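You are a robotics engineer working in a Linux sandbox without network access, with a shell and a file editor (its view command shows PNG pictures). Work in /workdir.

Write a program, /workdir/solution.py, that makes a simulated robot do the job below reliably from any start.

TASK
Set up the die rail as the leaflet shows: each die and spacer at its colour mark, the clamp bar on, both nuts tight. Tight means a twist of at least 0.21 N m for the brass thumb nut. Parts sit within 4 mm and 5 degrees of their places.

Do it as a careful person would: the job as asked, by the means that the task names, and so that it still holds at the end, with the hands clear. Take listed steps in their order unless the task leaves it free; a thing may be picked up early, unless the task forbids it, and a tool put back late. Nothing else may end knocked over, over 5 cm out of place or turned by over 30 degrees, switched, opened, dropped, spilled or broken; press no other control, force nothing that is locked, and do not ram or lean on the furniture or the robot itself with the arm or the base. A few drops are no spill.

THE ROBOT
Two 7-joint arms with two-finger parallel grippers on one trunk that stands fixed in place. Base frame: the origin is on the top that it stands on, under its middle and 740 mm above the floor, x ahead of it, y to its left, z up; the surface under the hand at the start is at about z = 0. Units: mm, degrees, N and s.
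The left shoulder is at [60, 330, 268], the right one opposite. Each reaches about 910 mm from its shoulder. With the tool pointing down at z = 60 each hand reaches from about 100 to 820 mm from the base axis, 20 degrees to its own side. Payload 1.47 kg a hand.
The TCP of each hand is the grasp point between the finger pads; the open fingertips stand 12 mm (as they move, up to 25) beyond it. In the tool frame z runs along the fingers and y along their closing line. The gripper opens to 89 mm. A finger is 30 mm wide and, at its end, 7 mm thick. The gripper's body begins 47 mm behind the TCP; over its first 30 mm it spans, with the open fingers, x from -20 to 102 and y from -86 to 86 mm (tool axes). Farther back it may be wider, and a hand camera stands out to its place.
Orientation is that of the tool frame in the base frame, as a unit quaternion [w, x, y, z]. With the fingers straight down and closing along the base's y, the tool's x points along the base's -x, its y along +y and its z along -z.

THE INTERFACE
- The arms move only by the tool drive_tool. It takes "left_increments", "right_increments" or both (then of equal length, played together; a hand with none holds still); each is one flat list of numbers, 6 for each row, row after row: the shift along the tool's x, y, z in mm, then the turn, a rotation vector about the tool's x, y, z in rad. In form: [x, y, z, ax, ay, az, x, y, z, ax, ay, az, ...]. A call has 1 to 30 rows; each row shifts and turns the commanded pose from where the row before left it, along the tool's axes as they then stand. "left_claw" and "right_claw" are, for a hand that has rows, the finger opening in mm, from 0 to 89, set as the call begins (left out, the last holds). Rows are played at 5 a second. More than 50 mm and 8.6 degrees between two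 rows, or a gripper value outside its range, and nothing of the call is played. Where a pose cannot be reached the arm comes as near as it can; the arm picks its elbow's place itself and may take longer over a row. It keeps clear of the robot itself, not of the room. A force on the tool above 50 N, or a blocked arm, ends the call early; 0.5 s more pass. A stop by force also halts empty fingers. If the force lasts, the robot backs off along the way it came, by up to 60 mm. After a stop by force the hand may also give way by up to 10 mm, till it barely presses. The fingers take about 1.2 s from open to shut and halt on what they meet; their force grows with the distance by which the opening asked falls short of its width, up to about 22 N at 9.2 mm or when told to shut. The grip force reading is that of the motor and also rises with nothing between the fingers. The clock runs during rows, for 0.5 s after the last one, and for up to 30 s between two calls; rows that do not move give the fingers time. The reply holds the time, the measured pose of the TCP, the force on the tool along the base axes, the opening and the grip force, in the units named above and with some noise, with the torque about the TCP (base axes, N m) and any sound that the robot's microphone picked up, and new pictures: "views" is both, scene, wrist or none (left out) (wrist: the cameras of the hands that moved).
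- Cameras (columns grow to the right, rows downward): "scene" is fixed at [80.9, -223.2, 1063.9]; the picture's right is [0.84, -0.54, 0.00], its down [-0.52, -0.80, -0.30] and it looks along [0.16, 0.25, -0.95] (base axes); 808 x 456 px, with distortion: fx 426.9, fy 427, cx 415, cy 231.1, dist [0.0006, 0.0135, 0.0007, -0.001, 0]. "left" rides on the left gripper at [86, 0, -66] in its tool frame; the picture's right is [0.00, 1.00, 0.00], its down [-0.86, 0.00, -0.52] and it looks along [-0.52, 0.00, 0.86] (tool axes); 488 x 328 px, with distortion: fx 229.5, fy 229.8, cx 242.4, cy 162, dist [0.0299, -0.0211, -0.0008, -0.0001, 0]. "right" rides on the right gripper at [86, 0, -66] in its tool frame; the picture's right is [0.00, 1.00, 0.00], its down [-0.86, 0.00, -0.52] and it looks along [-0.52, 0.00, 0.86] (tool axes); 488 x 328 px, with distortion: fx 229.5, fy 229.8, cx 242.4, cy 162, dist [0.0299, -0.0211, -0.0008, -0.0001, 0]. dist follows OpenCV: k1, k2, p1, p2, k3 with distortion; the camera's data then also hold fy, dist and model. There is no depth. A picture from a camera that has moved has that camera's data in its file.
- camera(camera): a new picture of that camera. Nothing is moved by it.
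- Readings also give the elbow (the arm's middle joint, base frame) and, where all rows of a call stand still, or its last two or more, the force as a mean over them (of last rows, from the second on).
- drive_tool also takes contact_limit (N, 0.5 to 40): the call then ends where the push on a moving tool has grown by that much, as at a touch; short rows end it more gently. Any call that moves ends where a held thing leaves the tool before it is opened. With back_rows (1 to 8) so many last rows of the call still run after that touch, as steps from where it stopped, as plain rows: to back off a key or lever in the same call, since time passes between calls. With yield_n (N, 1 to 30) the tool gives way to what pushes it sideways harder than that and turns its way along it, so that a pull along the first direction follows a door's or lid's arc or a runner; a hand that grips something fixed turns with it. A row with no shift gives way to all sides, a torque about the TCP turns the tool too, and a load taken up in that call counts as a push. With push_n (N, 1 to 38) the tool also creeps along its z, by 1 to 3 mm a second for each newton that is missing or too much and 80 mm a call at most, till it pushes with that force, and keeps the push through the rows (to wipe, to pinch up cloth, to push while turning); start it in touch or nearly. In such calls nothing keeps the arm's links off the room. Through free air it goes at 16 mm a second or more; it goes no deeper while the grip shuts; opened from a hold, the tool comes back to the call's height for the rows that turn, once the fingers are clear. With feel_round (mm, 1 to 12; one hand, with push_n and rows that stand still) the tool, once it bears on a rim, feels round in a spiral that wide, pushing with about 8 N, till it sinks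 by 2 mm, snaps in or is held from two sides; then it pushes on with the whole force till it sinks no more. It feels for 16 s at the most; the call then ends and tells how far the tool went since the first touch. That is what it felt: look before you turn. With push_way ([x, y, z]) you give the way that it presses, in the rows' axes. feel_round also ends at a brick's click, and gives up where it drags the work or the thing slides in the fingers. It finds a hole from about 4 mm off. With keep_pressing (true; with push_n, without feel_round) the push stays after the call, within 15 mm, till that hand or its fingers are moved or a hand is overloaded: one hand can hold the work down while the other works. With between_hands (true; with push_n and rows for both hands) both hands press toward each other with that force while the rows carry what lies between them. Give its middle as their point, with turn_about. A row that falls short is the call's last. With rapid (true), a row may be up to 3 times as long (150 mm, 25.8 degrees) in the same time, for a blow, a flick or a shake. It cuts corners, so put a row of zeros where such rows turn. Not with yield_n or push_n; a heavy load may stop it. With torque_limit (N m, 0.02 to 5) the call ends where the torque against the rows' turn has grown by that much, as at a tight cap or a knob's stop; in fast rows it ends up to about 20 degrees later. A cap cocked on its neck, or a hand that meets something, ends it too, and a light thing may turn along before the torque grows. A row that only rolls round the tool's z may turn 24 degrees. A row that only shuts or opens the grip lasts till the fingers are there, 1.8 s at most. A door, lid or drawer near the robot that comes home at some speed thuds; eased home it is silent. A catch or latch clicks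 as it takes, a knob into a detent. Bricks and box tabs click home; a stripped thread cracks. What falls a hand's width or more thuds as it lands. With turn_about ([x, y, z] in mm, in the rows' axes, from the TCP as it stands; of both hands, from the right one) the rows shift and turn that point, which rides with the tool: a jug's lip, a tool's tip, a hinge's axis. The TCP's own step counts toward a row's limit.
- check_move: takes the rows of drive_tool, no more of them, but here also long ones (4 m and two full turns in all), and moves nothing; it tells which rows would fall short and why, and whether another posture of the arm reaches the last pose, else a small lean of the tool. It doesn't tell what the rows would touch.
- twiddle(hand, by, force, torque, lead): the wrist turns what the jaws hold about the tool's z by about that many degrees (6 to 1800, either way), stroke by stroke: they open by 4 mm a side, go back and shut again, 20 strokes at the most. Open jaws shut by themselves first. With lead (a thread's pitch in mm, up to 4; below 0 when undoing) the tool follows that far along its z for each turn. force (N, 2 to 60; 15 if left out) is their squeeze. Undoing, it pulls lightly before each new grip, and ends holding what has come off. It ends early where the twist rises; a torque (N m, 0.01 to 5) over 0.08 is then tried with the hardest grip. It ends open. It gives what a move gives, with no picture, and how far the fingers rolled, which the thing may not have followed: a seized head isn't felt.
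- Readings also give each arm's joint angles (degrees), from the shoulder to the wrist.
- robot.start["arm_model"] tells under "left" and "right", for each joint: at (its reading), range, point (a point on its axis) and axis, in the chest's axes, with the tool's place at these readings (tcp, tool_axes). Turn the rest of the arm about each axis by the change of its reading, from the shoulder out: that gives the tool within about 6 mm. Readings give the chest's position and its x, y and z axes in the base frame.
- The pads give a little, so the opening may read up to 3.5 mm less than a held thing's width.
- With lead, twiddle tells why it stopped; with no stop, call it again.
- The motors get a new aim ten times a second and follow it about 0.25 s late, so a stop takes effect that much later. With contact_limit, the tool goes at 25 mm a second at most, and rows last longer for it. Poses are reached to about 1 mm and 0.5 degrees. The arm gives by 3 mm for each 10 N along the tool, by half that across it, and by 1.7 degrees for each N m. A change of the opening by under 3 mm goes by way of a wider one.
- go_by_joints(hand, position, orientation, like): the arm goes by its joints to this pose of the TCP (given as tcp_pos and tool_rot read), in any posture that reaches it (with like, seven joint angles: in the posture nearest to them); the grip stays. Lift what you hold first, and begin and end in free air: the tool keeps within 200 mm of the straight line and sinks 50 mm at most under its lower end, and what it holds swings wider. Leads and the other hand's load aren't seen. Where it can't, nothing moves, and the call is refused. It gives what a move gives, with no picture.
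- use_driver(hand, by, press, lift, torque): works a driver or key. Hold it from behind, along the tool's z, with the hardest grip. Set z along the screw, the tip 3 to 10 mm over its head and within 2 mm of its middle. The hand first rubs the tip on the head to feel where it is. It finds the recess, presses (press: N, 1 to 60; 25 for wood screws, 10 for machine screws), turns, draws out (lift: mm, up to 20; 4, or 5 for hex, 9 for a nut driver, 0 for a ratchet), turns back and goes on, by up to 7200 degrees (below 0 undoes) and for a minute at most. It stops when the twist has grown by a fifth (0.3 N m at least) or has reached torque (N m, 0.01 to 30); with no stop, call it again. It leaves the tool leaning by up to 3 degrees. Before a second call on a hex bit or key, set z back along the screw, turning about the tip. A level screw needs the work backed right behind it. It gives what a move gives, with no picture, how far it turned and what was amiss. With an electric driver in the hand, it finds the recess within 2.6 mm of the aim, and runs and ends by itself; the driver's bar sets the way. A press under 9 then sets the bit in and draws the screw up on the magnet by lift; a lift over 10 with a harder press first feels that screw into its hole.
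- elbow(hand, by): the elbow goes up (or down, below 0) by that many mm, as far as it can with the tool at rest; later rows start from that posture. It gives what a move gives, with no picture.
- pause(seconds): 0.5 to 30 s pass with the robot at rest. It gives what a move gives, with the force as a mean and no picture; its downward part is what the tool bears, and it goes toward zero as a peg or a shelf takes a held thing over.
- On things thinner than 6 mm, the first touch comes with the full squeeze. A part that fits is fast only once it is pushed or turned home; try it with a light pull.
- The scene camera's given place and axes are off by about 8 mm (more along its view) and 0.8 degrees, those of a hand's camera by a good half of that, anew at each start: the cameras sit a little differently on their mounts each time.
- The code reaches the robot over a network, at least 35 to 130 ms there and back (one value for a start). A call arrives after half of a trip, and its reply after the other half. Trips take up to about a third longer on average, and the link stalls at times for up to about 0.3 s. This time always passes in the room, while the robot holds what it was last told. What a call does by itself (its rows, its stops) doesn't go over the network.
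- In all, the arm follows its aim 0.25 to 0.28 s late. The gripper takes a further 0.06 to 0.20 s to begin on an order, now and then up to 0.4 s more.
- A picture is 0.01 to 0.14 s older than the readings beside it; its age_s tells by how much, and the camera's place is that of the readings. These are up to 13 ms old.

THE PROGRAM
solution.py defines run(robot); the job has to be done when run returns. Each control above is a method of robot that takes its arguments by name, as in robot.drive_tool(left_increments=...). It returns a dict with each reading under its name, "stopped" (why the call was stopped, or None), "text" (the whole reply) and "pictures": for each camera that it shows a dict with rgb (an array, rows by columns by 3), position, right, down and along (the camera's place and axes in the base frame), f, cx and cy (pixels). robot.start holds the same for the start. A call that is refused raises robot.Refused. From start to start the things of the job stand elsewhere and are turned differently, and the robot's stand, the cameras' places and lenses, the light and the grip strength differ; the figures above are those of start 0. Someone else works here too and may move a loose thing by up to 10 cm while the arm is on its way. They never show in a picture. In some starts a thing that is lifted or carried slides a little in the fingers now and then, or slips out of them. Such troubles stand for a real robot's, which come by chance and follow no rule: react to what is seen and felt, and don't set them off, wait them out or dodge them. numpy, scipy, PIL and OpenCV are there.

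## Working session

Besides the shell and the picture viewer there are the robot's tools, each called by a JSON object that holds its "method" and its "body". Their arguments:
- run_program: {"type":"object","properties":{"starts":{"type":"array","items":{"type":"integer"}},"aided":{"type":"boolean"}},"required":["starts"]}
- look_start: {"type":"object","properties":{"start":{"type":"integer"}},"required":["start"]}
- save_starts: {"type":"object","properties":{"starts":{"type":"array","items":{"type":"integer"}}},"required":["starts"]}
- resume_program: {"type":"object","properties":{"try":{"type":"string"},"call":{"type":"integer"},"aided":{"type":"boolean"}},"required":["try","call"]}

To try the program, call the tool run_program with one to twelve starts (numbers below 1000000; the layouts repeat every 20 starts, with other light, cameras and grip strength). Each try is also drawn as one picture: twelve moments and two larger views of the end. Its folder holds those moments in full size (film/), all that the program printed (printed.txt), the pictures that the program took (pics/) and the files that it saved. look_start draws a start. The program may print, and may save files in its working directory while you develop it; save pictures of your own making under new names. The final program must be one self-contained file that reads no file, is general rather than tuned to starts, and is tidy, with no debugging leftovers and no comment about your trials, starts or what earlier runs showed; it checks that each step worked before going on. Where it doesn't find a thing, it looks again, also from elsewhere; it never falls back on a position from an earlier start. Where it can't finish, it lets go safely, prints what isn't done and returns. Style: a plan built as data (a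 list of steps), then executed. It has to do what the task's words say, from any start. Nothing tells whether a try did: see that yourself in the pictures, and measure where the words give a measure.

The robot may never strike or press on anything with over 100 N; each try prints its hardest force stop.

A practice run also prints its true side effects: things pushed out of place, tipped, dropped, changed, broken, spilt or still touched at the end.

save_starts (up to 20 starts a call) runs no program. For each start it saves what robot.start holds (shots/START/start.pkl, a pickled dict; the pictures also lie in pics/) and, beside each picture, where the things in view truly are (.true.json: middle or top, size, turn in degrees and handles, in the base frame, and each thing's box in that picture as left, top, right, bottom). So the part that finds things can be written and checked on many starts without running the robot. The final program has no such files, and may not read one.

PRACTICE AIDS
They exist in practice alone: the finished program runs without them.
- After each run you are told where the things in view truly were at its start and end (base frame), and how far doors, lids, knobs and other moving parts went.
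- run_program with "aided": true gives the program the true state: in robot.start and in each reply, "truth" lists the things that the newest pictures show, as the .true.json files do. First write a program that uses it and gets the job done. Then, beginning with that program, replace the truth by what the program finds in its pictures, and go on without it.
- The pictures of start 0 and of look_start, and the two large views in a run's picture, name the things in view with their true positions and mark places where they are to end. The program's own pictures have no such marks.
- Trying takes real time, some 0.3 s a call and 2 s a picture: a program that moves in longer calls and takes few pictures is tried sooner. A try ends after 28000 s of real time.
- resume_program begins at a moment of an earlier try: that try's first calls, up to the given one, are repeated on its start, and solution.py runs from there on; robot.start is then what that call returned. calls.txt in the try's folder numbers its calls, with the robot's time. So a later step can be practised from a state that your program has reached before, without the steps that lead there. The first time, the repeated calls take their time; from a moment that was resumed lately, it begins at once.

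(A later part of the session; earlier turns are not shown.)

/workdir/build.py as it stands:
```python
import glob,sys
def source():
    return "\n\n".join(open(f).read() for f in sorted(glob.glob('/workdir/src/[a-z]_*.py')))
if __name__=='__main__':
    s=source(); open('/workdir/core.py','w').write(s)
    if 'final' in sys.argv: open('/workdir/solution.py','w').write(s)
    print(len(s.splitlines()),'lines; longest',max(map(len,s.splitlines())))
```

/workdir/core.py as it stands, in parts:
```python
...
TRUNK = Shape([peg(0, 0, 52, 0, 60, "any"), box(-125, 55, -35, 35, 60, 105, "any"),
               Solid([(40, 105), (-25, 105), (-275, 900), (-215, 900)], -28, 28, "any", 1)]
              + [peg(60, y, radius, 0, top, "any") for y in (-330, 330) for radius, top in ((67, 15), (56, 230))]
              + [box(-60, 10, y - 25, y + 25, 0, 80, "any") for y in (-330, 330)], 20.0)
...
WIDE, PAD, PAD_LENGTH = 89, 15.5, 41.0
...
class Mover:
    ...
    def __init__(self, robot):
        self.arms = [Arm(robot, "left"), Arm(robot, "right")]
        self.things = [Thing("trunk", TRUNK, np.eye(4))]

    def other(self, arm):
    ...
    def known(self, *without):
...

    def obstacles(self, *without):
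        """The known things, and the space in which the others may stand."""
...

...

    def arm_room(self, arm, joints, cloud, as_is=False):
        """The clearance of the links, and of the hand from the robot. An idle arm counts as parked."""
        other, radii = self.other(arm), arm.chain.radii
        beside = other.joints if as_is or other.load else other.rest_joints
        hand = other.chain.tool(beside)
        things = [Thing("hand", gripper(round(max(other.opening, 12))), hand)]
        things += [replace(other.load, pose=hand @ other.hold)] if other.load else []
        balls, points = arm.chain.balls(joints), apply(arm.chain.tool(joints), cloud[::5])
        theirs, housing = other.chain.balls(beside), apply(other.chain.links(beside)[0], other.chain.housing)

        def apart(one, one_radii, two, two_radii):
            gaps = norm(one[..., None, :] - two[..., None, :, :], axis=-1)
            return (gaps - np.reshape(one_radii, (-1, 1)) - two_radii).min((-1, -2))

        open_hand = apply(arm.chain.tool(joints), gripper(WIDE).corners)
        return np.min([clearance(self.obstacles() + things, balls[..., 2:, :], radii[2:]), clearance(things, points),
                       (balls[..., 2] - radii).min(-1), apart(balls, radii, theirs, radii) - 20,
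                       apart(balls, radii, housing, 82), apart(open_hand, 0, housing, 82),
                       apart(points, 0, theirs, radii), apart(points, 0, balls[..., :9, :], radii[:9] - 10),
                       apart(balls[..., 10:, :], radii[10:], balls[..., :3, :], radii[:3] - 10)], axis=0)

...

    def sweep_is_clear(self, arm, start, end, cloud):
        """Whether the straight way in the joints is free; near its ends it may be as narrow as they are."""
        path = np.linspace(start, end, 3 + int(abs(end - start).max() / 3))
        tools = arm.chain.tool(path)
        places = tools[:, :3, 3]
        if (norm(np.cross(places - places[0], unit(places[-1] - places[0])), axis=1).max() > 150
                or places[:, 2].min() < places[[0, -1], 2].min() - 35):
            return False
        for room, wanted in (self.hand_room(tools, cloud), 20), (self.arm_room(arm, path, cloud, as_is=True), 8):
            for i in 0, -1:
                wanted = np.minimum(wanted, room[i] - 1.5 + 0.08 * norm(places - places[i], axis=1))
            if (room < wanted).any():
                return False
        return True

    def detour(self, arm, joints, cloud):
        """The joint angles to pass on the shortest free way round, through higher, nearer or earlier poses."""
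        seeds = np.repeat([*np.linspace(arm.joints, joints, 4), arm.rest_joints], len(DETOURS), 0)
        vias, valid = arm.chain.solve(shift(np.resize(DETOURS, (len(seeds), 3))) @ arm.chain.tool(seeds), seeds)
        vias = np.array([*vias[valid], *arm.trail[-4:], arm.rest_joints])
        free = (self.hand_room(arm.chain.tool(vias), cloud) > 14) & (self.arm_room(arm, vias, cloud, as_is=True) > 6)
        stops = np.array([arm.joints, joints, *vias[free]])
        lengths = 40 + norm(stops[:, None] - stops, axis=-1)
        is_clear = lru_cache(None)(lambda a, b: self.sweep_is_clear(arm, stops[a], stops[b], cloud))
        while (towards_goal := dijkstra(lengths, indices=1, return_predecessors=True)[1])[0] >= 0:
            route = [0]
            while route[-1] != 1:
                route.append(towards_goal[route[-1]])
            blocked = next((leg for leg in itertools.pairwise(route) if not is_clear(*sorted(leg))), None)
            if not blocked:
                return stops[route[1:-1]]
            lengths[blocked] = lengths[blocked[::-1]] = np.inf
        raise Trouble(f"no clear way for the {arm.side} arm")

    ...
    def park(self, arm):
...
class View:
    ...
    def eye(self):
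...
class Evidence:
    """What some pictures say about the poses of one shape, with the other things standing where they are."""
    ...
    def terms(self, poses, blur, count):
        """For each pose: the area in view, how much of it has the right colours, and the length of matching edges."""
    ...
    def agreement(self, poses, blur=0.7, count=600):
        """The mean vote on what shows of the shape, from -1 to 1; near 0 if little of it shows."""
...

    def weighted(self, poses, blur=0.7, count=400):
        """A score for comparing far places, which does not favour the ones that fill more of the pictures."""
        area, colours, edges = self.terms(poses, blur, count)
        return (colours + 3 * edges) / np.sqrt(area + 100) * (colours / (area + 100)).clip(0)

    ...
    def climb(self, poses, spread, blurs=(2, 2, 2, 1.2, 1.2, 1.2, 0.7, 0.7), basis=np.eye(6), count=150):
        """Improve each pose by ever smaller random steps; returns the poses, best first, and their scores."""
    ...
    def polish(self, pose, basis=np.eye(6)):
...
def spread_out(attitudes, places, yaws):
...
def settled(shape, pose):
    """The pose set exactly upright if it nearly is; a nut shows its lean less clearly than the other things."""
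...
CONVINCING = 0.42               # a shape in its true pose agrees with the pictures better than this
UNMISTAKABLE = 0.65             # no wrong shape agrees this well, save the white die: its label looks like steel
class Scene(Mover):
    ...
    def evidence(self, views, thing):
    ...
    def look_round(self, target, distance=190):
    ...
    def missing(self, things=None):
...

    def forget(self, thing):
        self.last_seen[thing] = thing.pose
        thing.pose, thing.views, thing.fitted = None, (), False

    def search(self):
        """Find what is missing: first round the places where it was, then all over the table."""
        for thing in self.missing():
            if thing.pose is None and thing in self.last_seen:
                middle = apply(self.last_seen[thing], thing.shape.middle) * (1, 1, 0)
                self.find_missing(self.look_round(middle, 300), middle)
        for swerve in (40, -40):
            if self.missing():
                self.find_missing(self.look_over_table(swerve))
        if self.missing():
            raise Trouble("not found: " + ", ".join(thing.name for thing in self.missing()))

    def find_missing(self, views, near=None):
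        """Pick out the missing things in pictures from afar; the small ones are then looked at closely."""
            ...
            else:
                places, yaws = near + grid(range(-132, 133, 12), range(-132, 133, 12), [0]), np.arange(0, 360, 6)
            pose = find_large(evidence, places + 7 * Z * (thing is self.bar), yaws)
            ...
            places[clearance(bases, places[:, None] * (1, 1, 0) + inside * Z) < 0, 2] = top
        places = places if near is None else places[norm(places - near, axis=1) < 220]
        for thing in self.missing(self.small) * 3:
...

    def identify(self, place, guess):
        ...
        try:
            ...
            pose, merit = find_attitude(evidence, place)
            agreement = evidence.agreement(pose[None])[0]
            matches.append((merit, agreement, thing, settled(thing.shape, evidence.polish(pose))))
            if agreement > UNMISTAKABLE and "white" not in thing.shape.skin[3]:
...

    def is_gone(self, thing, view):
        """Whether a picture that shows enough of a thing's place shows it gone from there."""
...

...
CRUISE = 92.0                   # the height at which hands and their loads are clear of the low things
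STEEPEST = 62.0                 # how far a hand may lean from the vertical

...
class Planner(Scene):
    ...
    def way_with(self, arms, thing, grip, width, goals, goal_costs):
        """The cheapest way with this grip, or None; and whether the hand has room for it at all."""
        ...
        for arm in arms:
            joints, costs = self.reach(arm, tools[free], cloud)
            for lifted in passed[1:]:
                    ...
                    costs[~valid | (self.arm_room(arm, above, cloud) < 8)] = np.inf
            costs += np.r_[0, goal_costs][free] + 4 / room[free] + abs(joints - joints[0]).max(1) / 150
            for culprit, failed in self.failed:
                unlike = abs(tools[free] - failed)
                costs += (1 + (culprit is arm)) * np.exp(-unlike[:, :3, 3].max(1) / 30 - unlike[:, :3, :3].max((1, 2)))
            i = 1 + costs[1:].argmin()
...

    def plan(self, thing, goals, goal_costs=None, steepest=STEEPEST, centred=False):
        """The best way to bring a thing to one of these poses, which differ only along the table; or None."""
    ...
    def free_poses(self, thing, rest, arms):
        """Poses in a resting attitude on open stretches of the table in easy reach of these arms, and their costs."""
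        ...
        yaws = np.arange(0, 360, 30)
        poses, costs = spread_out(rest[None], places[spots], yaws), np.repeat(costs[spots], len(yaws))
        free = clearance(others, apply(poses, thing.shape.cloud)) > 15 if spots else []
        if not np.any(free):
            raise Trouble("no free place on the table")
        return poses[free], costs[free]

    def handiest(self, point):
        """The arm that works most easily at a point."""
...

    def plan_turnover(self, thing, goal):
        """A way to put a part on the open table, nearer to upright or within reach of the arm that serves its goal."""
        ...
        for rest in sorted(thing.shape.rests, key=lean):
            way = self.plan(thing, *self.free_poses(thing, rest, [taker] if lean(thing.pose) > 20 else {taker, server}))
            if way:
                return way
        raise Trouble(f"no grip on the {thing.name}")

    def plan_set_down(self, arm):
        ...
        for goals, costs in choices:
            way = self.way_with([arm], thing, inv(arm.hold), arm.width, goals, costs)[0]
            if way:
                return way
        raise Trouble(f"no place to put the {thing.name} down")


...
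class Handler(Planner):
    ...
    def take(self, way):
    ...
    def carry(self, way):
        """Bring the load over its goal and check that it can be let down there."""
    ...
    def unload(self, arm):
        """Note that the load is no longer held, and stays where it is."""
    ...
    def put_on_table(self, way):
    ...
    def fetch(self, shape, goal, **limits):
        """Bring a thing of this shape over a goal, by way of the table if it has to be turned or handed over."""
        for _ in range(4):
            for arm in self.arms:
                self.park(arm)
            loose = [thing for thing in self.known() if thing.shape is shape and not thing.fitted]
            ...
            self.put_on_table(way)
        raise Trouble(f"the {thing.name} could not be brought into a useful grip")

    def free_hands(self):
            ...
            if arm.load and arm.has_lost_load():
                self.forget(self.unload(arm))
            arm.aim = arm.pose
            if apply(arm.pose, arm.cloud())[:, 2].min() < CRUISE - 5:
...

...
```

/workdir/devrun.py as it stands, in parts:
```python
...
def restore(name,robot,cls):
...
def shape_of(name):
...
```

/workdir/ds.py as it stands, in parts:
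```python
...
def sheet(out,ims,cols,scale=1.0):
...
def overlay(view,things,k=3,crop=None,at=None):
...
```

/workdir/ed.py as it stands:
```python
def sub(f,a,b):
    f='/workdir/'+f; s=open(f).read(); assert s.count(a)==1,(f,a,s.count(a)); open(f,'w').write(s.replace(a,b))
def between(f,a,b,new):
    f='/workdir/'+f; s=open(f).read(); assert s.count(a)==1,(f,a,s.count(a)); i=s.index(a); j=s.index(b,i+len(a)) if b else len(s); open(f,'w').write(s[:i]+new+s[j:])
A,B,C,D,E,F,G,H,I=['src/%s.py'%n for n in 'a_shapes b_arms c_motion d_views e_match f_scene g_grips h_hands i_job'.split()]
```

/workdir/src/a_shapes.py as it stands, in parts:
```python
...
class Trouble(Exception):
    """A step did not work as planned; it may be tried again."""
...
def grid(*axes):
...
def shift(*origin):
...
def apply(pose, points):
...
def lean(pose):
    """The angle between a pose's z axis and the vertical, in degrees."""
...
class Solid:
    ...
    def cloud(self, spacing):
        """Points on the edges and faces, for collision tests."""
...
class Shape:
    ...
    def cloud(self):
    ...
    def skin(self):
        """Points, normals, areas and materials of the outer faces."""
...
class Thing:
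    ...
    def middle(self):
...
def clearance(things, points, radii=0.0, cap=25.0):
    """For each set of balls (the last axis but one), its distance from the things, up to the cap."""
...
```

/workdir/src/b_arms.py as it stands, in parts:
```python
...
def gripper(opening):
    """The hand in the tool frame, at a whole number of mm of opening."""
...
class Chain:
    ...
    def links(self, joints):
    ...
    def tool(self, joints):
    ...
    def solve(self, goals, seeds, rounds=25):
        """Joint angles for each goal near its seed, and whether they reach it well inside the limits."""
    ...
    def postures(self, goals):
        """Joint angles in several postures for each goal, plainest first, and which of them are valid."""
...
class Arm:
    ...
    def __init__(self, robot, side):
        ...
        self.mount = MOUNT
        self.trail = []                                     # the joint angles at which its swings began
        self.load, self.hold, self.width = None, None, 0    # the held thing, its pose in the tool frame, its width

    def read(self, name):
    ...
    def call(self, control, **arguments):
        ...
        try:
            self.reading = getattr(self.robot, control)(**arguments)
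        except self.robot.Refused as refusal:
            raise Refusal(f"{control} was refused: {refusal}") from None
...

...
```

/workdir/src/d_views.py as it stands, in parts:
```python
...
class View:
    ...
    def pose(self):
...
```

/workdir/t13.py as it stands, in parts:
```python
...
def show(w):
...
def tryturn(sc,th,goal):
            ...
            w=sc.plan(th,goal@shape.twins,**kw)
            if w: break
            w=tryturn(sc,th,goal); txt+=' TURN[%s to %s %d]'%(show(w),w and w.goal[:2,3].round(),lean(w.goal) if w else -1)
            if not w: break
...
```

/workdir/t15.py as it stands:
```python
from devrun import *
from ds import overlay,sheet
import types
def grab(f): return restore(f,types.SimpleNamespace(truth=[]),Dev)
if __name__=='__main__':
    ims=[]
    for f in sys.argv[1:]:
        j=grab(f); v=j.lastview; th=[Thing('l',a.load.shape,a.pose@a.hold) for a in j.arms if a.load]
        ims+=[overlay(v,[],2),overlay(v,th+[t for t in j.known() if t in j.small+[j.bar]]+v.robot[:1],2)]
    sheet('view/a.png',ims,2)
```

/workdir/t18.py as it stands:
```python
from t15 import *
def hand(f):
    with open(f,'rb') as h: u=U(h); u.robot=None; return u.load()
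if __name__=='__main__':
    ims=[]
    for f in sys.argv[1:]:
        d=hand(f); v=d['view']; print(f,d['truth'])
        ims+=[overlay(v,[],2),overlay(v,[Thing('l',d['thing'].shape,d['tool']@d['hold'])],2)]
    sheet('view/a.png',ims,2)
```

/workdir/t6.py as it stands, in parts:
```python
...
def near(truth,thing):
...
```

{"method": "run_program", "body": {"starts": [14], "aided": true}}

```text
start 14: the program ran to its end; ended at 44 s after 380 calls; force stops 0; side effects: none; picture: runs/032_start14/film.png
truly, at the start (base frame, mm): green-marked die middle [229.0, 425.0, 26.0], turned 149.0 degrees; gap spacer middle [295.0, 282.0, 19.0], turned 23.0 degrees; purple-marked die middle [355.0, 406.0, 24.0], turned -106.0 degrees; white-marked die middle [357.0, 465.0, 26.0], turned 19.0 degrees; yellow-marked die middle [47.0, -218.0, 26.0], turned -154.0 degrees; blue-marked die middle [428.0, -339.0, 26.0], turned 141.0 degrees; gap spacer middle [361.0, -198.0, 20.0], turned -123.0 degrees; red-marked die middle [576.0, -271.0, 26.0], turned 69.0 degrees; clamp bar middle [363.0, 44.0, 36.0], turned -88.0 degrees; brass thumb nut middle [433.0, 38.0, 17.0], turned 61.0 degrees; brass thumb nut middle [427.0, -89.0, 11.0], turned -36.0 degrees; die block middle [335.0, 344.0, 10.0], turned -90.0 degrees; leaflet middle [579.0, 40.0, 133.0], turned -90.0 degrees; bar rest middle [392.0, 45.0, 8.0], turned -88.0 degrees; die block middle [335.0, -265.0, 10.0], turned -90.0 degrees
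truly, at the end (base frame, mm): green-marked die middle [229.0, 425.0, 26.0], turned 149.0 degrees; gap spacer middle [295.0, 282.0, 19.0], turned 23.0 degrees; purple-marked die middle [355.0, 406.0, 24.0], turned -106.0 degrees; white-marked die middle [357.0, 465.0, 26.0], turned 19.0 degrees; yellow-marked die middle [47.0, -218.0, 26.0], turned -154.0 degrees; blue-marked die middle [428.0, -339.0, 26.0], turned 141.0 degrees; gap spacer middle [361.0, -198.0, 20.0], turned -123.0 degrees; red-marked die middle [576.0, -271.0, 26.0], turned 69.0 degrees; clamp bar middle [363.0, 44.0, 36.0], turned -88.0 degrees; brass thumb nut middle [433.0, 38.0, 17.0], turned 61.0 degrees; brass thumb nut middle [427.0, -89.0, 11.0], turned -36.0 degrees; die block middle [335.0, 344.0, 10.0], turned -90.0 degrees
4 --41 --40 --33 --43 --34 --39 r -x -x -x -x -x -x +x -6 +14
30 lean 29 [  46. -217.   33.] z [ 0.22 -0.45 -0.87] x [-0.38  0.78 -0.5 ] room 4.3  l +0 +3 +7 +13 +17 +-2 +-2 +-2 +-22 r +18 +18 +18 +18 +18 +-2 +-2 +-2 +-22
30 lean 29 [  46. -216.   36.] z [ 0.22 -0.45 -0.87] x [-0.38  0.78 -0.5 ] room 6.9  l +0 +3 +7 +13 +16 +-3 +-3 +-3 +-23 r +16 +16 +16 +16 +16 +-3 +-3 +-3 +-23
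30 lean 29 [  44. -213.   41.] z [ 0.22 -0.45 -0.87] x [ 0.38 -0.78  0.5 ] room 1.6  l +0 +3 +0 +-19 --36 +-6 +-11 +-15 +-26 r +14 +14 +14 +14 +9 +-5 +-5 +-5 +-26
30 lean 29 [  44. -212.   44.] z [ 0.22 -0.45 -0.87] x [ 0.38 -0.78  0.5 ] room 2.9  l +0 +3 +0 +-19 --35 +-7 +-9 +-14 +-27 r +12 +12 +12 +12 +9 +-7 +-7 +-7 +-27
24 lean 30 [  55. -215.   50.] z [-0.45 -0.22 -0.87] x [-0.78 -0.38  0.5 ] room 8.0  l -10 -2 --12 --25 --27 +0 --12 --22 --13 r -x -14 -22 -23 -18 +25 +23 +19 +25
24 lean 30 [  55. -215.   50.] z [-0.45 -0.22 -0.87] x [ 0.78  0.38 -0.5 ] room 8.0  l -10 -2 --12 --25 --27 +0 +-10 --22 +-13 r -25 -25 -23 -25 -22 +25 +25 +25 +25
24 lean 30 [  53. -216.   52.] z [-0.45 -0.22 -0.87] x [-0.78 -0.38  0.5 ] room 8.0  l -8 -0 --14 --27 --29 +-2 --12 --24 --15 r -x -x -21 -23 -16 +25 +22 +19 +25
24 lean 30 [  53. -216.   52.] z [-0.45 -0.22 -0.87] x [ 0.78  0.38 -0.5 ] room 8.0  l -8 -0 --14 --27 --29 +-2 +-12 --24 --15 r -25 -25 -21 -25 -20 +25 +25 +25 +25
30 lean 44 [  46. -216.   33.] z [ 0.31 -0.64 -0.71] x [ 0.31 -0.64  0.71] room 2.3  l --33 --33 --33 --33 --33 --62 --62 --62 --71 r -x --33 --33 --33 --33 -x --62 --62 --71
24 lean 45 [  57. -214.   51.] z [-0.64 -0.31 -0.71] x [-0.64 -0.31  0.71] room 8.0  l -25 -15 -2 --9 --13 +5 +-11 +-13 +-4 r -25 -25 -25 -25 -23 +25 +25 +25 +25
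24 lean 45 [  57. -214.   51.] z [-0.64 -0.31 -0.71] x [ 0.64  0.31 -0.71] room 8.0  l -25 -25 -23 +10 +-12 +25 +20 +6 +25 r -25 -25 -25 -25 -25 +25 +25 +25 +25
24 lean 45 [  61. -212.   51.] z [-0.64 -0.31 -0.71] x [-0.64 -0.31  0.71] room 8.0  l -25 -15 -2 +-8 +-13 +5 +-10 +-12 +-3 r -25 -25 -25 +25 +24 +25 +25 +25 +25
24 lean 45 [  61. -212.   51.] z [-0.64 -0.31 -0.71] x [ 0.64  0.31 -0.71] room 8.0  l -25 -25 -25 +14 +-10 +25 +23 +9 +25 r -25 -25 -25 +25 +25 +25 +25 +25 +25
24 lean 60 [  63. -211.   47.] z [-0.78 -0.38 -0.5 ] x [-0.45 -0.22  0.87] room 8.0  l -25 -22 -9 +-3 +-11 +25 +9 +5 +25 r -25 -25 -x +25 +25 +25 +x +25 +25
24 lean 60 [  65. -210.   49.] z [-0.78 -0.38 -0.5 ] x [-0.45 -0.22  0.87] room 8.0  l -25 -22 -8 +-3 +-11 +25 +10 +6 +25 r -25 -25 -x +25 +25 +25 +x +25 +25
```

View /workdir/view/a.png

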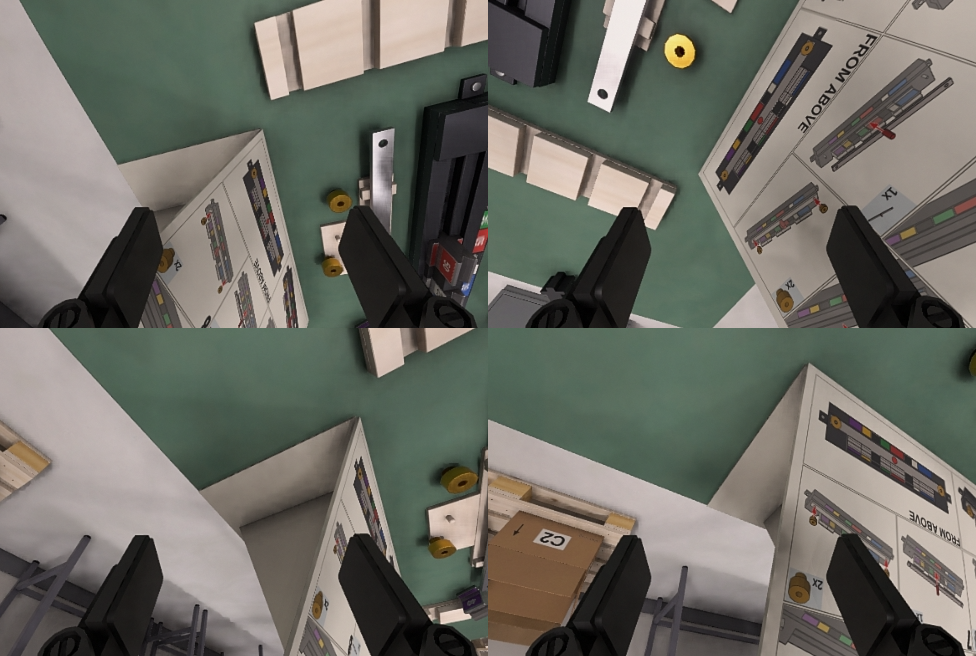

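```bash
cd /workdir; export OMP_NUM_THREADS=1 OPENBLAS_NUM_THREADS=1; cat > t29.py <<'E'
from devrun import *
def stats(job,t):
    ev=job.evidence(t.views,t); a,c,e=ev.terms(t.pose[None],.7,600)[:,0]
    pts=apply(t.pose,t.shape.cloud); gap=min(clearance(ev.others,pts),pts[:,2].min())
    each=[job.evidence([v],t).agreement(t.pose[None])[0] for v in t.views]
    return t.name[:6],a/t.shape.skin[2].sum(),ev.agreement(t.pose[None])[0],e/np.sqrt(a)/1,gap,min(each)
job=restore('runs/030_start19/fail5_315.pkl',None,Job)
t=[t for t in job.small if t.name=='green die'][0]; print('FALSE',stats(job,t))
rows=[]
for f in sorted(glob.glob('runs/0[23][06]_start*/ck1_*.pkl')):
    job=restore(f,None,Job)
    for t in job.small:
        if t.views: rows.append(stats(job,t))
for n in sorted({r[0] for r in rows}):
    A=np.array([r[1:] for r in rows if r[0]==n]); print(n,len(A),'min',A.min(0),'med',np.median(A,0),'max',A.max(0))
E
python3 t29.py; sed -n 1,200p src/d_views.py | grep -n "def \|class "
```

```text
FALSE ('green ', np.float64(0.37050080540152847), np.float64(0.4525012217801831), np.float64(1.4340952062041565), np.float64(3.858995069666671), np.float64(0.36508307200005796))
blue d 12 min [ 0.55  0.55  9.97 -1.04  0.5 ] med [ 0.67  0.75 14.14  0.05  0.7 ] max [ 0.75  0.8  15.42  1.    0.75]
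green  12 min [ 0.54  0.57  8.41 -0.58  0.48] med [ 0.63  0.65 10.17 -0.07  0.6 ] max [ 0.74  0.72 12.02  0.43  0.65]
purple 12 min [ 0.55  0.5   8.66 -0.13  0.44] med [ 0.67  0.7  11.47  0.27  0.64] max [ 0.8   0.78 12.76  0.8   0.74]
red di 12 min [ 0.56  0.52  8.57 -6.69  0.46] med [ 0.64  0.76 12.36 -0.52  0.72] max [ 0.72  0.8  14.63  0.33  0.75]
spacer 24 min [ 1.03  0.67  3.09 -0.44  0.6 ] med [1.22 0.87 4.11 0.18 0.83] max [1.38 0.91 4.72 0.95 0.88]
thumb  24 min [ 0.54  0.61  4.96 -1.4   0.47] med [0.61 0.68 6.22 0.27 0.63] max [0.7  0.74 6.91 0.79 0.68]
white  12 min [ 0.54  0.78  7.67 -0.34  0.71] med [0.6  0.82 9.91 0.26 0.75] max [ 0.7   0.86 11.26  1.08  0.82]
yellow 12 min [ 0.51  0.51  4.43 -3.79  0.24] med [ 0.61  0.72  9.78 -0.1   0.62] max [ 0.69  0.78 11.26  0.9   0.75]
28:def likeness_table(material):
38:def sample(image, pixels, method=cv2.INTER_LINEAR):
43:class View:
46:    def __init__(self, arm, other):
60:    def pose(self):
64:    def eye(self):
68:    def projection(self):
71:    def project(self, points):
76:    def rays(self, pixels):
79:    def on_level(self, pixels, height):
83:    def frames(self, points, border=0):
87:    def render(self, things):
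107:    def shows(self, points, depth):
112:    def tints(self):
123:    def likeness(self, material):
127:    def grain(self):
134:    def blobs(self, colour):
143:    def nearest_edges(self, pixels, normals, reach):
158:def fit_edges(views, shape, depths, place, slack, reaches=(2.5, 2, 1.5)):
181:        def misfit(trial):
190:def slide(pose, steps, pivot):
199:def find_rail(views):
```

```bash
cd /workdir; cat > e1.py <<'E'
from ed import *
sub(C,'''        self.things = [Thing("trunk", TRUNK, np.eye(4))]
''','''        self.trunk = Thing("trunk", TRUNK, np.eye(4))
        self.things = [self.trunk]
''')
between(C,"    def arm_room(","    def sweep_is_clear",'''    def link_room(self, arm, joints):
        """The clearance of an arm's links from the things and the table."""
        balls, radii = arm.chain.balls(joints), arm.chain.radii
        return np.minimum(clearance(self.obstacles(self.trunk), balls, radii), (balls[..., 2] - radii).min(-1))

    def body_room(self, arm, joints, cloud, as_is=False):
        """The clearance of an arm and its hand from the rest of the robot. An idle arm counts as parked."""
        other, radii = self.other(arm), arm.chain.radii
        beside = other.joints if as_is or other.load else other.rest_joints
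        hand, tools = other.chain.tool(beside), arm.chain.tool(joints)
        things = [Thing("hand", gripper(round(max(other.opening, 12))), hand)]
        things += [replace(other.load, pose=hand @ other.hold)] if other.load else []
        balls, points = arm.chain.balls(joints), apply(tools, cloud[::5])
        theirs, housing = other.chain.balls(beside), apply(other.chain.links(beside)[0], other.chain.housing)

        def apart(one, one_radii, two, two_radii):
            gaps = norm(one[..., None, :] - two[..., None, :, :], axis=-1)
            return (gaps - np.reshape(one_radii, (-1, 1)) - two_radii).min((-1, -2))

        return np.min([clearance([self.trunk] + things, balls[..., 2:, :], radii[2:]), clearance(things, points),
                       apart(balls, radii, theirs, radii) - 20, apart(points, 0, theirs, radii),
                       apart(balls, radii, housing, 82), apart(apply(tools, gripper(WIDE).corners), 0, housing, 82),
                       apart(points, 0, balls[..., :9, :], radii[:9] - 10),
                       apart(balls[..., 10:, :], radii[10:], balls[..., :3, :], radii[:3] - 10)], axis=0)

    def arm_room(self, arm, joints, cloud):
        return np.minimum(self.link_room(arm, joints), self.body_room(arm, joints, cloud, as_is=True))

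    def reach(self, arm, goals, cloud, onward=(), tightest=0):
        """The best joint angles for each goal and its onward poses, and their cost: infinite where there are none."""
        joints, valid = arm.chain.postures(goals)
        tightness = np.zeros(valid.shape)
        for poses in goals, *onward:
            if valid.any():
                there, reached = arm.chain.solve(poses[valid.nonzero()[0]], joints[valid])
                tightness[valid] = np.maximum(tightness[valid], 8 - self.body_room(arm, there, cloud))
                valid[valid] = reached & (self.link_room(arm, there) > 8) & (tightness[valid] <= tightest)
        strain = (abs(joints[..., 2]) / 40 + np.maximum(0, abs(joints[..., 6]) - 140) / 20 + tightness / 3
                  + np.maximum(0, joints[..., 3] - 160) / 8 + np.maximum(0, 40 - joints[..., 3]) / 10)
        cost = np.where(valid, strain + abs(joints - arm.joints).max(-1) / 300, np.inf)
        best = np.arange(len(goals)), cost.argmin(1)
        return joints[best], cost[best]

''')
sub(C,"(self.arm_room(arm, path, cloud, as_is=True), 8)","(self.arm_room(arm, path, cloud), 8)")
sub(C,"(self.arm_room(arm, vias, cloud, as_is=True) > 6)","(self.arm_room(arm, vias, cloud) > 6)")
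between(G,"            joints, costs = self.reach(arm, tools[free], cloud)","            costs += np.r_[0, goal_costs]",'''            if np.isinf(self.reach(arm, passed[0, :1], cloud, passed[1:, :1], tightest=24)[1][0]):
                continue
            joints, costs = self.reach(arm, passed[0], cloud, passed[1:], tightest=24)
''')
sub(G,"costs += (1 + (culprit is arm)) * np.exp(-unlike[:, :3, 3].max(1) / 30 - unlike[:, :3, :3].max((1, 2)))",
"costs += (3 if culprit is arm else 1) / np.exp(unlike[:, :3, 3].max(1) / 30 + unlike[:, :3, :3].max((1, 2)))")
between(G,"        poses, costs = spread_out(rest[None]","    def handiest",'''        poses, costs = spread_out(rest[None], places[spots], yaws), np.repeat(costs[spots], len(yaws))
        free = clearance(others, apply(poses, thing.shape.cloud)) > 15 if spots else []
        return poses[free], costs[free]

''')
sub(G,'''            way = self.plan(thing, *self.free_poses(thing, rest, [taker] if lean(thing.pose) > 20 else {taker, server}))
            if way:
                return way
        raise Trouble(f"no grip on the {thing.name}")
''','''            goals, costs = self.free_poses(thing, rest, [taker] if lean(thing.pose) > 20 else [taker, server])
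            if len(goals) and (way := self.plan(thing, goals, costs)):
                return way
''')
sub(G,'''            way = self.way_with([arm], thing, inv(arm.hold), arm.width, goals, costs)[0]
            if way:
''','''            if len(goals) and (way := self.way_with([arm], thing, inv(arm.hold), arm.width, goals, costs)[0]):
''')
sub(G,'''STEEPEST = 62.0 ''','''AWKWARD = 12.0                  # the cost of a way that is worth avoiding
STEEPEST = 62.0 ''')
between(H,"        for _ in range(4):\n            for arm in self.arms:\n                self.park","        raise Trouble(f\"the {thing.name} could not",'''        for turnovers in range(4):
            for arm in self.arms:
                self.park(arm)
            loose = [thing for thing in self.known() if thing.shape is shape and not thing.fitted]
            thing = min(loose, key=lambda thing: norm(thing.middle - goal[:3, 3]))
            direct, by_table = self.plan(thing, goal @ shape.twins, **limits), None
            if not direct or (direct.cost > AWKWARD and not turnovers and thing in self.small):
                by_table = self.plan_turnover(thing, goal)
            if direct and not (by_table and by_table.cost < direct.cost):
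                self.take(direct)
                self.carry(direct)
                return direct
            if not by_table:
                self.forget(thing)
                raise Trouble(f"no grip on the {thing.name}")
            self.take(by_table)
            self.put_on_table(by_table)
''')
sub(H,'''                self.forget(self.unload(arm))
''','''                path = apply(arm.chain.tool(np.linspace(arm.joints_before, arm.joints, 20)), arm.hold[:3, 3])
                self.forget(self.unload(arm), path)
''')
sub(B,'''        try:
            self.reading = getattr''','''        self.joints_before = self.joints
        try:
            self.reading = getattr''')
sub(B,'''        self.trail = []  ''','''        self.joints_before = self.joints                    # as its last call began
        self.trail = []  ''')
between(F,"    def forget(self","        for swerve in (40, -40)",'''    def forget(self, thing, path=None):
        """Note that a thing has to be looked for: near its last place, or along the path where it fell."""
        self.last_seen[thing] = (thing.middle[None] if path is None else path) * (1, 1, 0)
        thing.pose, thing.views, thing.fitted = None, (), False

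    def search(self):
        """Find what is missing: first round the places where it was, then all over the table."""
        for thing in self.missing():
            if thing.pose is None and thing in self.last_seen:
                path = self.last_seen[thing]
                length = norm(np.diff(path, axis=0), axis=1).sum()
                spots = path[np.linspace(0, len(path) - 1, int(1.6 + length / 200)).astype(int)]
                views = []
                for spot in spots:
                    with suppress(Trouble):
                        views += self.look_round(spot, 300)
                if views:
                    self.find_missing(views, path)
''')
sub(F,"places, yaws = near + grid(","places, yaws = near[0] + grid(")
sub(F,"places = places if near is None else places[norm(places - near, axis=1) < 220]","places = places if near is None else places[norm(places[:, None] - near, axis=2).min(1) < 220]")
between(F,"            agreement = evidence.agreement(pose[None])[0]\n            matches","    def is_gone",'''            agreement = evidence.agreement(pose[None])[0] * evidence.shows_edges(pose)
            matches.append((merit, agreement, thing, settled(thing.shape, evidence.polish(pose))))
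            if agreement > UNMISTAKABLE and "white" not in thing.shape.skin[3]:
                break
        _, agreement, thing, pose = max(matches, key=lambda match: match[0])
        if agreement > CONVINCING:
            thing.pose, thing.views = pose, views

''')
sub(E,'''    def weighted(self''','''    def shows_edges(self, pose):
        """Whether the pictures have the shape's edges too, not its colours alone; black shows them less."""
        area, _, edges = self.terms(pose[None], 0.7, 600)[:, 0]
        return edges > (1.2 if "black" in self.shape.skin[3] else 2.5) * np.sqrt(area)

    def weighted(self''')
E
python3 e1.py; python3 build.py; export OMP_NUM_THREADS=1 OPENBLAS_NUM_THREADS=1
python3 - <<'E'
s=open('/workdir/t13.py').read()
s=s.replace("""            if w: break
            w=tryturn(sc,th,goal);""","""            if w and (w.cost<AWKWARD or k): break
            if w: txt+=' AWK[%s]'%show(w)
            w=tryturn(sc,th,goal);""")
open('/workdir/t13.py','w').write(s)
E
(timeout 560 python3 t13.py 3 4 7 9 12 > tmp/p1.txt 2>&1 &  timeout 560 python3 t13.py 14 13 16 18 19 > tmp/p2.txt 2>&1; wait); cat tmp/p1.txt tmp/p2.txt | cut -c1-260
```

```text
1801 lines; longest 124
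start 3
   green die 59  l c8.2 w24 open[35 40] lean 59>0 g[-7.5  0.  33. ] 2.9s
start 4
   white die 89  TURN[l c9.3 w24 open[35 40] lean 44>45 g[-3.2  0.  32.7] to [500. 360.] 0] l c4.6 w24 open[40 31] lean 0>0 g[-5.  0. 24.] 7.3s
   red die 101  TURN[r c8.0 w50 open[57 66] lean 11>56 g[-0. -5. 26.] to [ 408. -593.] 33] r c3.4 w24 open[40 40] lean 33>0 g[-0.  0. 24.] 3.6s
   green die 0  r c6.4 w24 open[40 31] lean 0>0 g[ 0.  0. 21.] 5.8s
   yellow die 0  TURN[r c8.3 w30 open[46 46] lean 29>30 g[ 0.   9.2 15.1] to [160. -60.] 0] r c5.1 w24 open[40 31] lean 0>0 g[-2.5  0.  24. ] 18.9s
start 7
   blue die 92  TURN[l c10.7 w60 open[71 67] lean 47>45 g[-0.  -4.2 14.7] to [570. 360.] 0] l c2.1 w24 open[40 40] lean 0>0 g[-0.  0. 24.] 6.7s
   spacer 90  TURN[r c7.2 w40 open[56 56] lean 0>0 g[ 8. -0. 15.] to [ 420. -503.] 89] TURN[r c9.0 w24 open[40 40] lean 45>45 g[-1.8  0.  32.4] to [ 430. -520.] 0] r c4.3 w24 open[40 31] lean 0>0 g[-2.5  0.  24. ] 17.9s
   yellow die 0  l c9.7 w24 open[40 35] lean 15>15 g[ 7.8  0.  26. ] 4.9s
start 9
   blue die 0  r c7.4 w24 open[40 40] lean 14>15 g[ 3.   0.  34.1] 1.7s
   yellow die 0  r c7.4 w24 open[40 31] lean 0>0 g[-2.5  0.  24. ] 5.0s
start 12
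   green die 0  TURN[r c6.9 w35 open[51 51] lean 30>30 g[-0.  -9.2 15.1] to [ 510. -460.] 0] r c3.8 w24 open[40 31] lean 0>0 g[ 0.  0. 21.] 16.1s
   spacer 0  l c10.2 w24 open[40 35] lean 14>15 g[ 4.2 -0.  26.1] 5.6s
   purple die 34  TURN[l c4.8 w40 open[56 56] lean 4>30 g[-0.  -7.  13.9] to [410. 560.] 0] l c2.7 w24 open[40 35] lean 0>0 g[-0.  0. 24.] 13.6s
start 14
   spacer 32  l c9.8 w24 open[31 40] lean 35>15 g[ 9.8 -0.  27.7] 4.7s
   green die 0  l c8.8 w24 open[40 31] lean 14>15 g[ 0.6  0.  33.4] 6.5s
   yellow die 0  TURN[l c10.7 w30 open[46 46] lean 29>30 g[-0.  -9.2 15.1] to [420. 550.] 0] l c4.9 w24 open[40 31] lean 0>0 g[ 2.5  0.  24. ] 27.6s
start 13
   red die 102  TURN[r c9.4 w50 open[61 66] lean 57>45 g[-0.  -2.1 16.8] to [ 510. -480.] 0] r c2.3 w24 open[40 40] lean 0>0 g[-0.  0. 24.] 3.1s
   yellow die 0  TURN[r c8.5 w30 open[46 46] lean 29>30 g[-0.  -9.2 15.1] to [170. -60.] 0] r c4.4 w24 open[40 31] lean 0>0 g[ 2.5  0.  24. ] 20.2s
   thumb nut 59  TURN[l c8.6 w29 open[45 40] lean 14>45 g[ 0.  -2.8 15.3] to [470. 480.] 0] l c3.9 w29 open[36 45] lean 0>0 g[ 0.  -0.   3.1] 6.8s
start 16
   green die 0  TURN[l c8.8 w24 open[40 40] lean 30>30 g[ 7.5  0.  28. ] to [170.  60.] 0] r c3.6 w24 open[40 31] lean 0>0 g[-0.  0. 21.] 20.7s
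   thumb nut 57  TURN[l c8.4 w29 open[45 40] lean 14>45 g[ 1.4 -2.4 15.3] to [430. 560.] 0] l c3.6 w29 open[36 45] lean 0>0 g[ 0.  -0.   3.1] 5.9s
start 18
   red die 102  TURN[l c10.1 w50 open[61 61] lean 42>59 g[-0.  -4.4 17.7] to [ 480. -420.] 0] r c2.3 w24 open[40 40] lean 0>0 g[-0.  0. 24.] 3.4s
   green die 0  r c7.1 w24 open[40 31] lean 14>15 g[-0.6  0.  33.4] 4.7s
   yellow die 0  TURN[r c8.0 w30 open[46 46] lean 29>30 g[-0.  -9.2 15.1] to [160. -60.] 0] r c4.5 w24 open[40 31] lean 0>0 g[ 2.5  0.  24. ] 15.0s
start 19
   spacer 89  TURN[r c13.3 w40 open[47 47] lean 29>30 g[4.5 0.  5.8] to [ 620. -330.] 89] TURN[r c9.6 w24 open[35 40] lean 45>45 g[-1.8  0.  32.4] to [ 600. -330.] 0] r c4.1 w24 open[40 31] lean 0>0 g[-2.5  0.  21. ] 9.3s
   green die 0  TURN[r c7.8 w35 open[51 51] lean 29>30 g[ 0.   9.2 15.1] to [ 480. -430.] 0] r c3.6 w24 open[40 31] lean 0>0 g[-0.  0. 24.] 14.9s
   yellow die 0  r c7.2 w24 open[40 35] lean 15>15 g[ 7.8  0.  26. ] 5.2s
```

```bash
cd /workdir; export OMP_NUM_THREADS=1 OPENBLAS_NUM_THREADS=1; cat t20.py | head -40; grep -h "^MEASURE.* die" runs/030*/log.txt runs/026*/log.txt | awk '{print}' | sed 's/.*was \([-0-9.]*\) now \([-0-9.]*\) \([a-z]*\) .*err \[\(.*\)\].*/\3 \1 \2 \4/' | awk '{d=$3-$2; printf "%s(%.1f,%.1f) ", $1, d, $5}'; ls runs/030_start14/meas*
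```

```text
from t18 import *
ims=[]
for f in sorted(sum([glob.glob(a) for a in sys.argv[1:]],[])):
    d=hand(f); v=d['view']; t=d['thing']; ev=Evidence([v],t.shape,d['others']); al=d['rail'][:3,d['axis']]
    P=shift(np.array([0,5,50,70])[:,None]*al)@t.pose
    a,c,e=ev.terms(P,.7,600)
    # full edge length
    ev.blurred={}; ev.sharp=[(dp,o,g) for dp,o,g in ev.sharp]
    print(f[5:],'%-11s'%t.name,'area',a/t.shape.skin[2].sum(),'vote',c/(a+1),'edge',e/np.sqrt(a+1),'look %.0f'%np.degrees(np.arctan2(*(inv(d['rail'])[:3,:3]@(v.eye-t.middle))[1::-1])))
    if c[0]/a[0]<.25: ims+=[overlay(v,[],1.5),overlay(v,[t],1.5)]
sheet('view/a.png',ims[:8],2)
blue(-1.4,0.9) white(0.7,-0.8) red(0.9,-0.0) green(0.4,-0.4) yellow(-0.6,0.1) purple(0.2,-0.3) blue(0.1,0.3) white(0.5,-0.9) red(-0.3,0.7) green(-0.1,0.1) yellow(0.3,0.3) purple(-0.1,-0.2) blue(-0.1,0.3) white(-0.6,0.2) red(0.1,0.3) green(-2.4,2.2) green(-0.2,0.1) blue(0.6,0.0) white(-0.6,-0.1) red(-0.1,-0.6) blue(-0.5,0.6) white(-0.8,1.0) red(0.1,0.2) green(0.4,-0.0) yellow(-0.1,0.5) purple(-0.1,-0.1) blue(-0.1,1.0) white(0.3,-0.5) red(-0.9,0.8) green(-2.0,1.5) yellow(0.1,-0.8) purple(0.5,-0.4) blue(0.1,0.6) white(0.6,-0.5) red(0.3,0.5) green(-0.8,0.6) yellow(-0.1,0.8) purple(-0.3,0.3) blue(-0.1,0.4) white(0.2,-0.3) red(-0.3,0.8) green(0.1,0.1) yellow(-0.2,0.7) purple(-0.1,0.1) blue(0.3,0.2) white(0.0,-0.1) red(-0.4,0.3) green(-0.9,0.6) blue(0.3,0.4) white(-0.3,-0.0) red(0.2,-0.1) green(0.0,-0.2) blue(-0.1,0.5) white(0.1,0.2) red(-0.2,0.2) blue(-0.2,0.9) white(-0.8,0.2) red(0.1,-0.1) runs/030_start14/meas_131.pkl
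runs/030_start14/meas_165.pkl
runs/030_start14/meas_210.pkl
runs/030_start14/meas_238.pkl
runs/030_start14/meas_272.pkl
runs/030_start14/meas_343.pkl
runs/030_start14/meas_389.pkl
```

```bash
cd /workdir; export OMP_NUM_THREADS=1 OPENBLAS_NUM_THREADS=1; grep -l "green(-2.0" /dev/null; grep -H "^MEASURE.*green" runs/030*/log.txt | cut -c1-160; cat > t30.py <<'E'
from t18 import *
ims=[]
for f in sys.argv[1:]:
    d=hand(f); v=d['view']; t=d['thing']; ev=Evidence([v],t.shape,d['others']); al=d['rail'][:3,d['axis']]
    s=np.arange(-4,4.1,.5); P=shift(s[:,None]*al)@t.pose
    a,c,e=ev.terms(P,.7,600); print(s,c.round(),(3*e).round(),sep='\n')
    ims+=[overlay(v,[],1.5),overlay(v,[t],1.5)]
sheet('view/a.png',ims[:8],2)
E
python3 t30.py runs/030_start14/meas_272.pkl
```

```text
runs/030_start12/log.txt:MEASURE was 30.9 now 31.3 green die at [324.9  58.6  40. ] yaw -89.9 lean 0.0 | err [-0.1 -0.4  0. ] dyaw 0.1 tilt 0
runs/030_start13/log.txt:MEASURE was 30.9 now 30.8 green die at [324.9 -40.9  40. ] yaw -90.0 lean 0.0 | err [-0.1  0.1  0. ] dyaw 0.0 tilt 0
runs/030_start14/log.txt:MEASURE was 31.1 now 28.7 green die at [274.7  11.2  40. ] yaw 90.0 lean 0.0 | err [-0.3  2.2  0. ] dyaw 0.0 tilt 0
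runs/030_start14/log.txt:MEASURE was 31.0 now 30.8 green die at [274.7   9.1  40. ] yaw 90.0 lean 0.0 | err [-0.3  0.1  0. ] dyaw 0.0 tilt 0
runs/030_start4/log.txt:MEASURE was 30.8 now 31.2 green die at [ 324.7 -141.    40. ] yaw 90.0 lean 0.0 | err [-0.3 -0.   0. ] dyaw 0.0 tilt 0
runs/030_start9/log.txt:MEASURE was 31.4 now 29.4 green die at [ 274.6 -189.5   40. ] yaw 90.1 lean 0.0 | err [-0.4  1.5  0. ] dyaw 0.1 tilt 0
[-4.  -3.5 -3.  -2.5 -2.  -1.5 -1.  -0.5  0.   0.5  1.   1.5  2.   2.5  3.   3.5  4. ]
[ 289.  298.  296.  299.  293.  293.  271.  258.  261.  265.  245.  189.  124.   49.  -33. -104. -170.]
[ 927.  961. 1024. 1076. 1129. 1164. 1208. 1240. 1250. 1221. 1162. 1089. 1032.  983.  933.  875.  814.]
```

View /workdir/view/a.png

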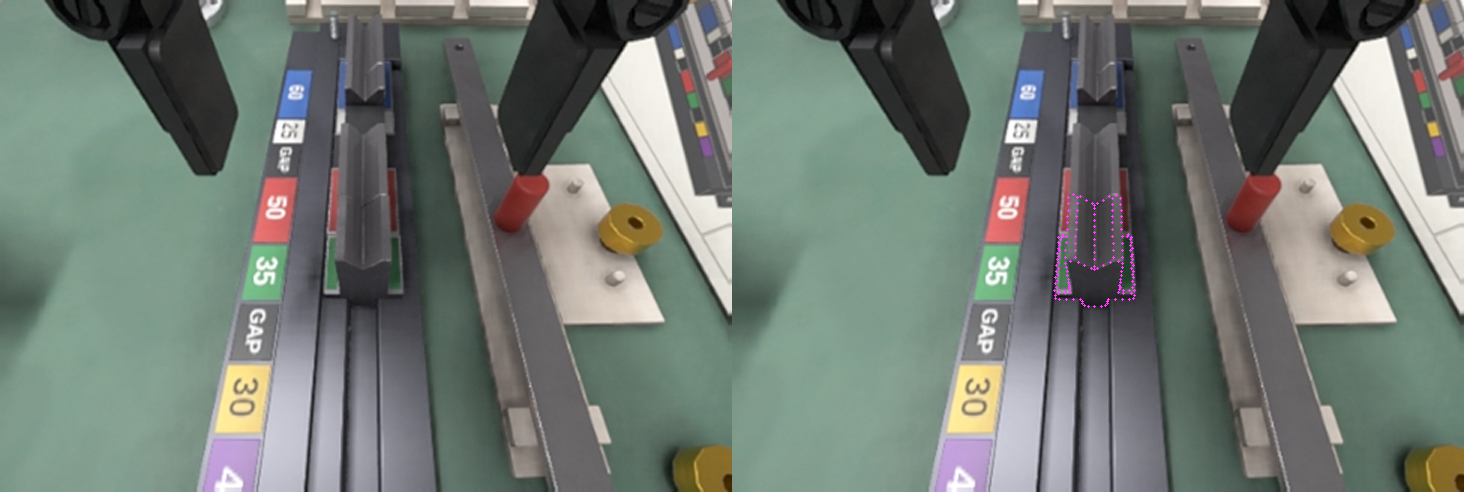

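```bash
cd /workdir; export OMP_NUM_THREADS=1 OPENBLAS_NUM_THREADS=1; cat > t30.py <<'E'
from t18 import *
import collections
from devrun import shape_of
R=collections.defaultdict(list)
for f in sorted(glob.glob('runs/030*/meas*')+glob.glob('runs/026*/meas*')):
    d=hand(f); v=d['view']; t=d['thing']; ev=Evidence([v],t.shape,d['others']); al=d['rail'][:3,d['axis']]
    c=[u for u in d['truth'] if shape_of(u['name']) is t.shape]; tr=min(c,key=lambda u:norm(t.middle-u['centre']))
    true=(tr['centre']-t.middle)@al
    s=np.arange(-9,9.1,.25); P=shift(s[:,None]*al)@t.pose
    a,c,e=ev.terms(P,.7,600); basis=np.r_[0,0,0,al][None]
    old=(ev.polish(ev.climb(t.pose[None],np.full(6,2.),basis=basis)[0][0],basis)-t.pose)[:3,3]@al
    R[t.name if t.name[0] in 'sct' else 'die'].append((-true,old-true,s[(c+3*e).argmax()]-true,s[e.argmax()]-true,s[(.3*c+3*e).argmax()]-true))
for k,v in R.items():
    v=np.array(v); print(k,len(v),'mean',v.mean(0).round(2),'sd',v.std(0).round(2),'max',abs(v).max(0).round(1))
print(np.array(R['spacer']).round(1).T)
E
python3 t30.py
```

```text
die 58 mean [-0.08 -0.23 -0.11 -0.05 -0.02] sd [0.41 0.55 0.68 0.6  0.64] max [0.9 2.2 2.6 2.1 2.1]
spacer 21 mean [-0.28 -0.79 -1.12 -0.37 -0.42] sd [0.36 1.67 1.91 0.46 0.49] max [0.9 7.3 8.7 1.2 1.2]
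clamp bar 6 mean [-0.5   0.85  2.92  0.5   1.08] sd [0.   0.92 1.8  0.92 1.2 ] max [0.5 1.7 4.5 1.5 2.2]
thumb nut 12 mean [3.05 0.18 0.82 0.38 0.57] sd [0.   0.41 0.3  0.4  0.39] max [3.  0.9 1.3 1.  1.3]
[[-0.8 -0.5 -0.7 -0.2 -0.3 -0.5 -0.2  0.5 -0.4 -0.1 -0.3 -0.2 -0.4 -0.4 -0.7 -0.1 -0.1 -0.9 -0.2  0.3  0.5]
 [-0.5 -1.  -0.4 -0.7 -0.1 -0.2 -3.7  0.6 -0.5 -0.1 -0.6 -0.4 -0.5 -0.6 -7.3 -0.1 -0.7 -0.1 -0.2  0.3  0.2]
 [-0.8 -0.7 -2.  -1.2 -0.1 -0.7 -3.   0.5 -0.2 -0.3 -1.3 -2.2  0.1 -1.2 -8.7 -0.6 -0.9 -0.1 -1.2  0.3  0.8]
 [-0.6 -0.7 -0.5 -1.2 -0.3 -0.7  0.   0.7 -0.7 -0.1 -0.1  0.  -0.7 -0.9 -0.4 -0.6 -0.9 -0.1 -0.7  0.3  0.3]
 [-0.8 -0.7 -0.7 -1.2 -0.1 -0.7 -0.2  0.7 -0.7 -0.3 -0.1 -0.2  0.1 -0.9 -0.7 -0.6 -0.9 -0.1 -1.2  0.3  0.3]]
```

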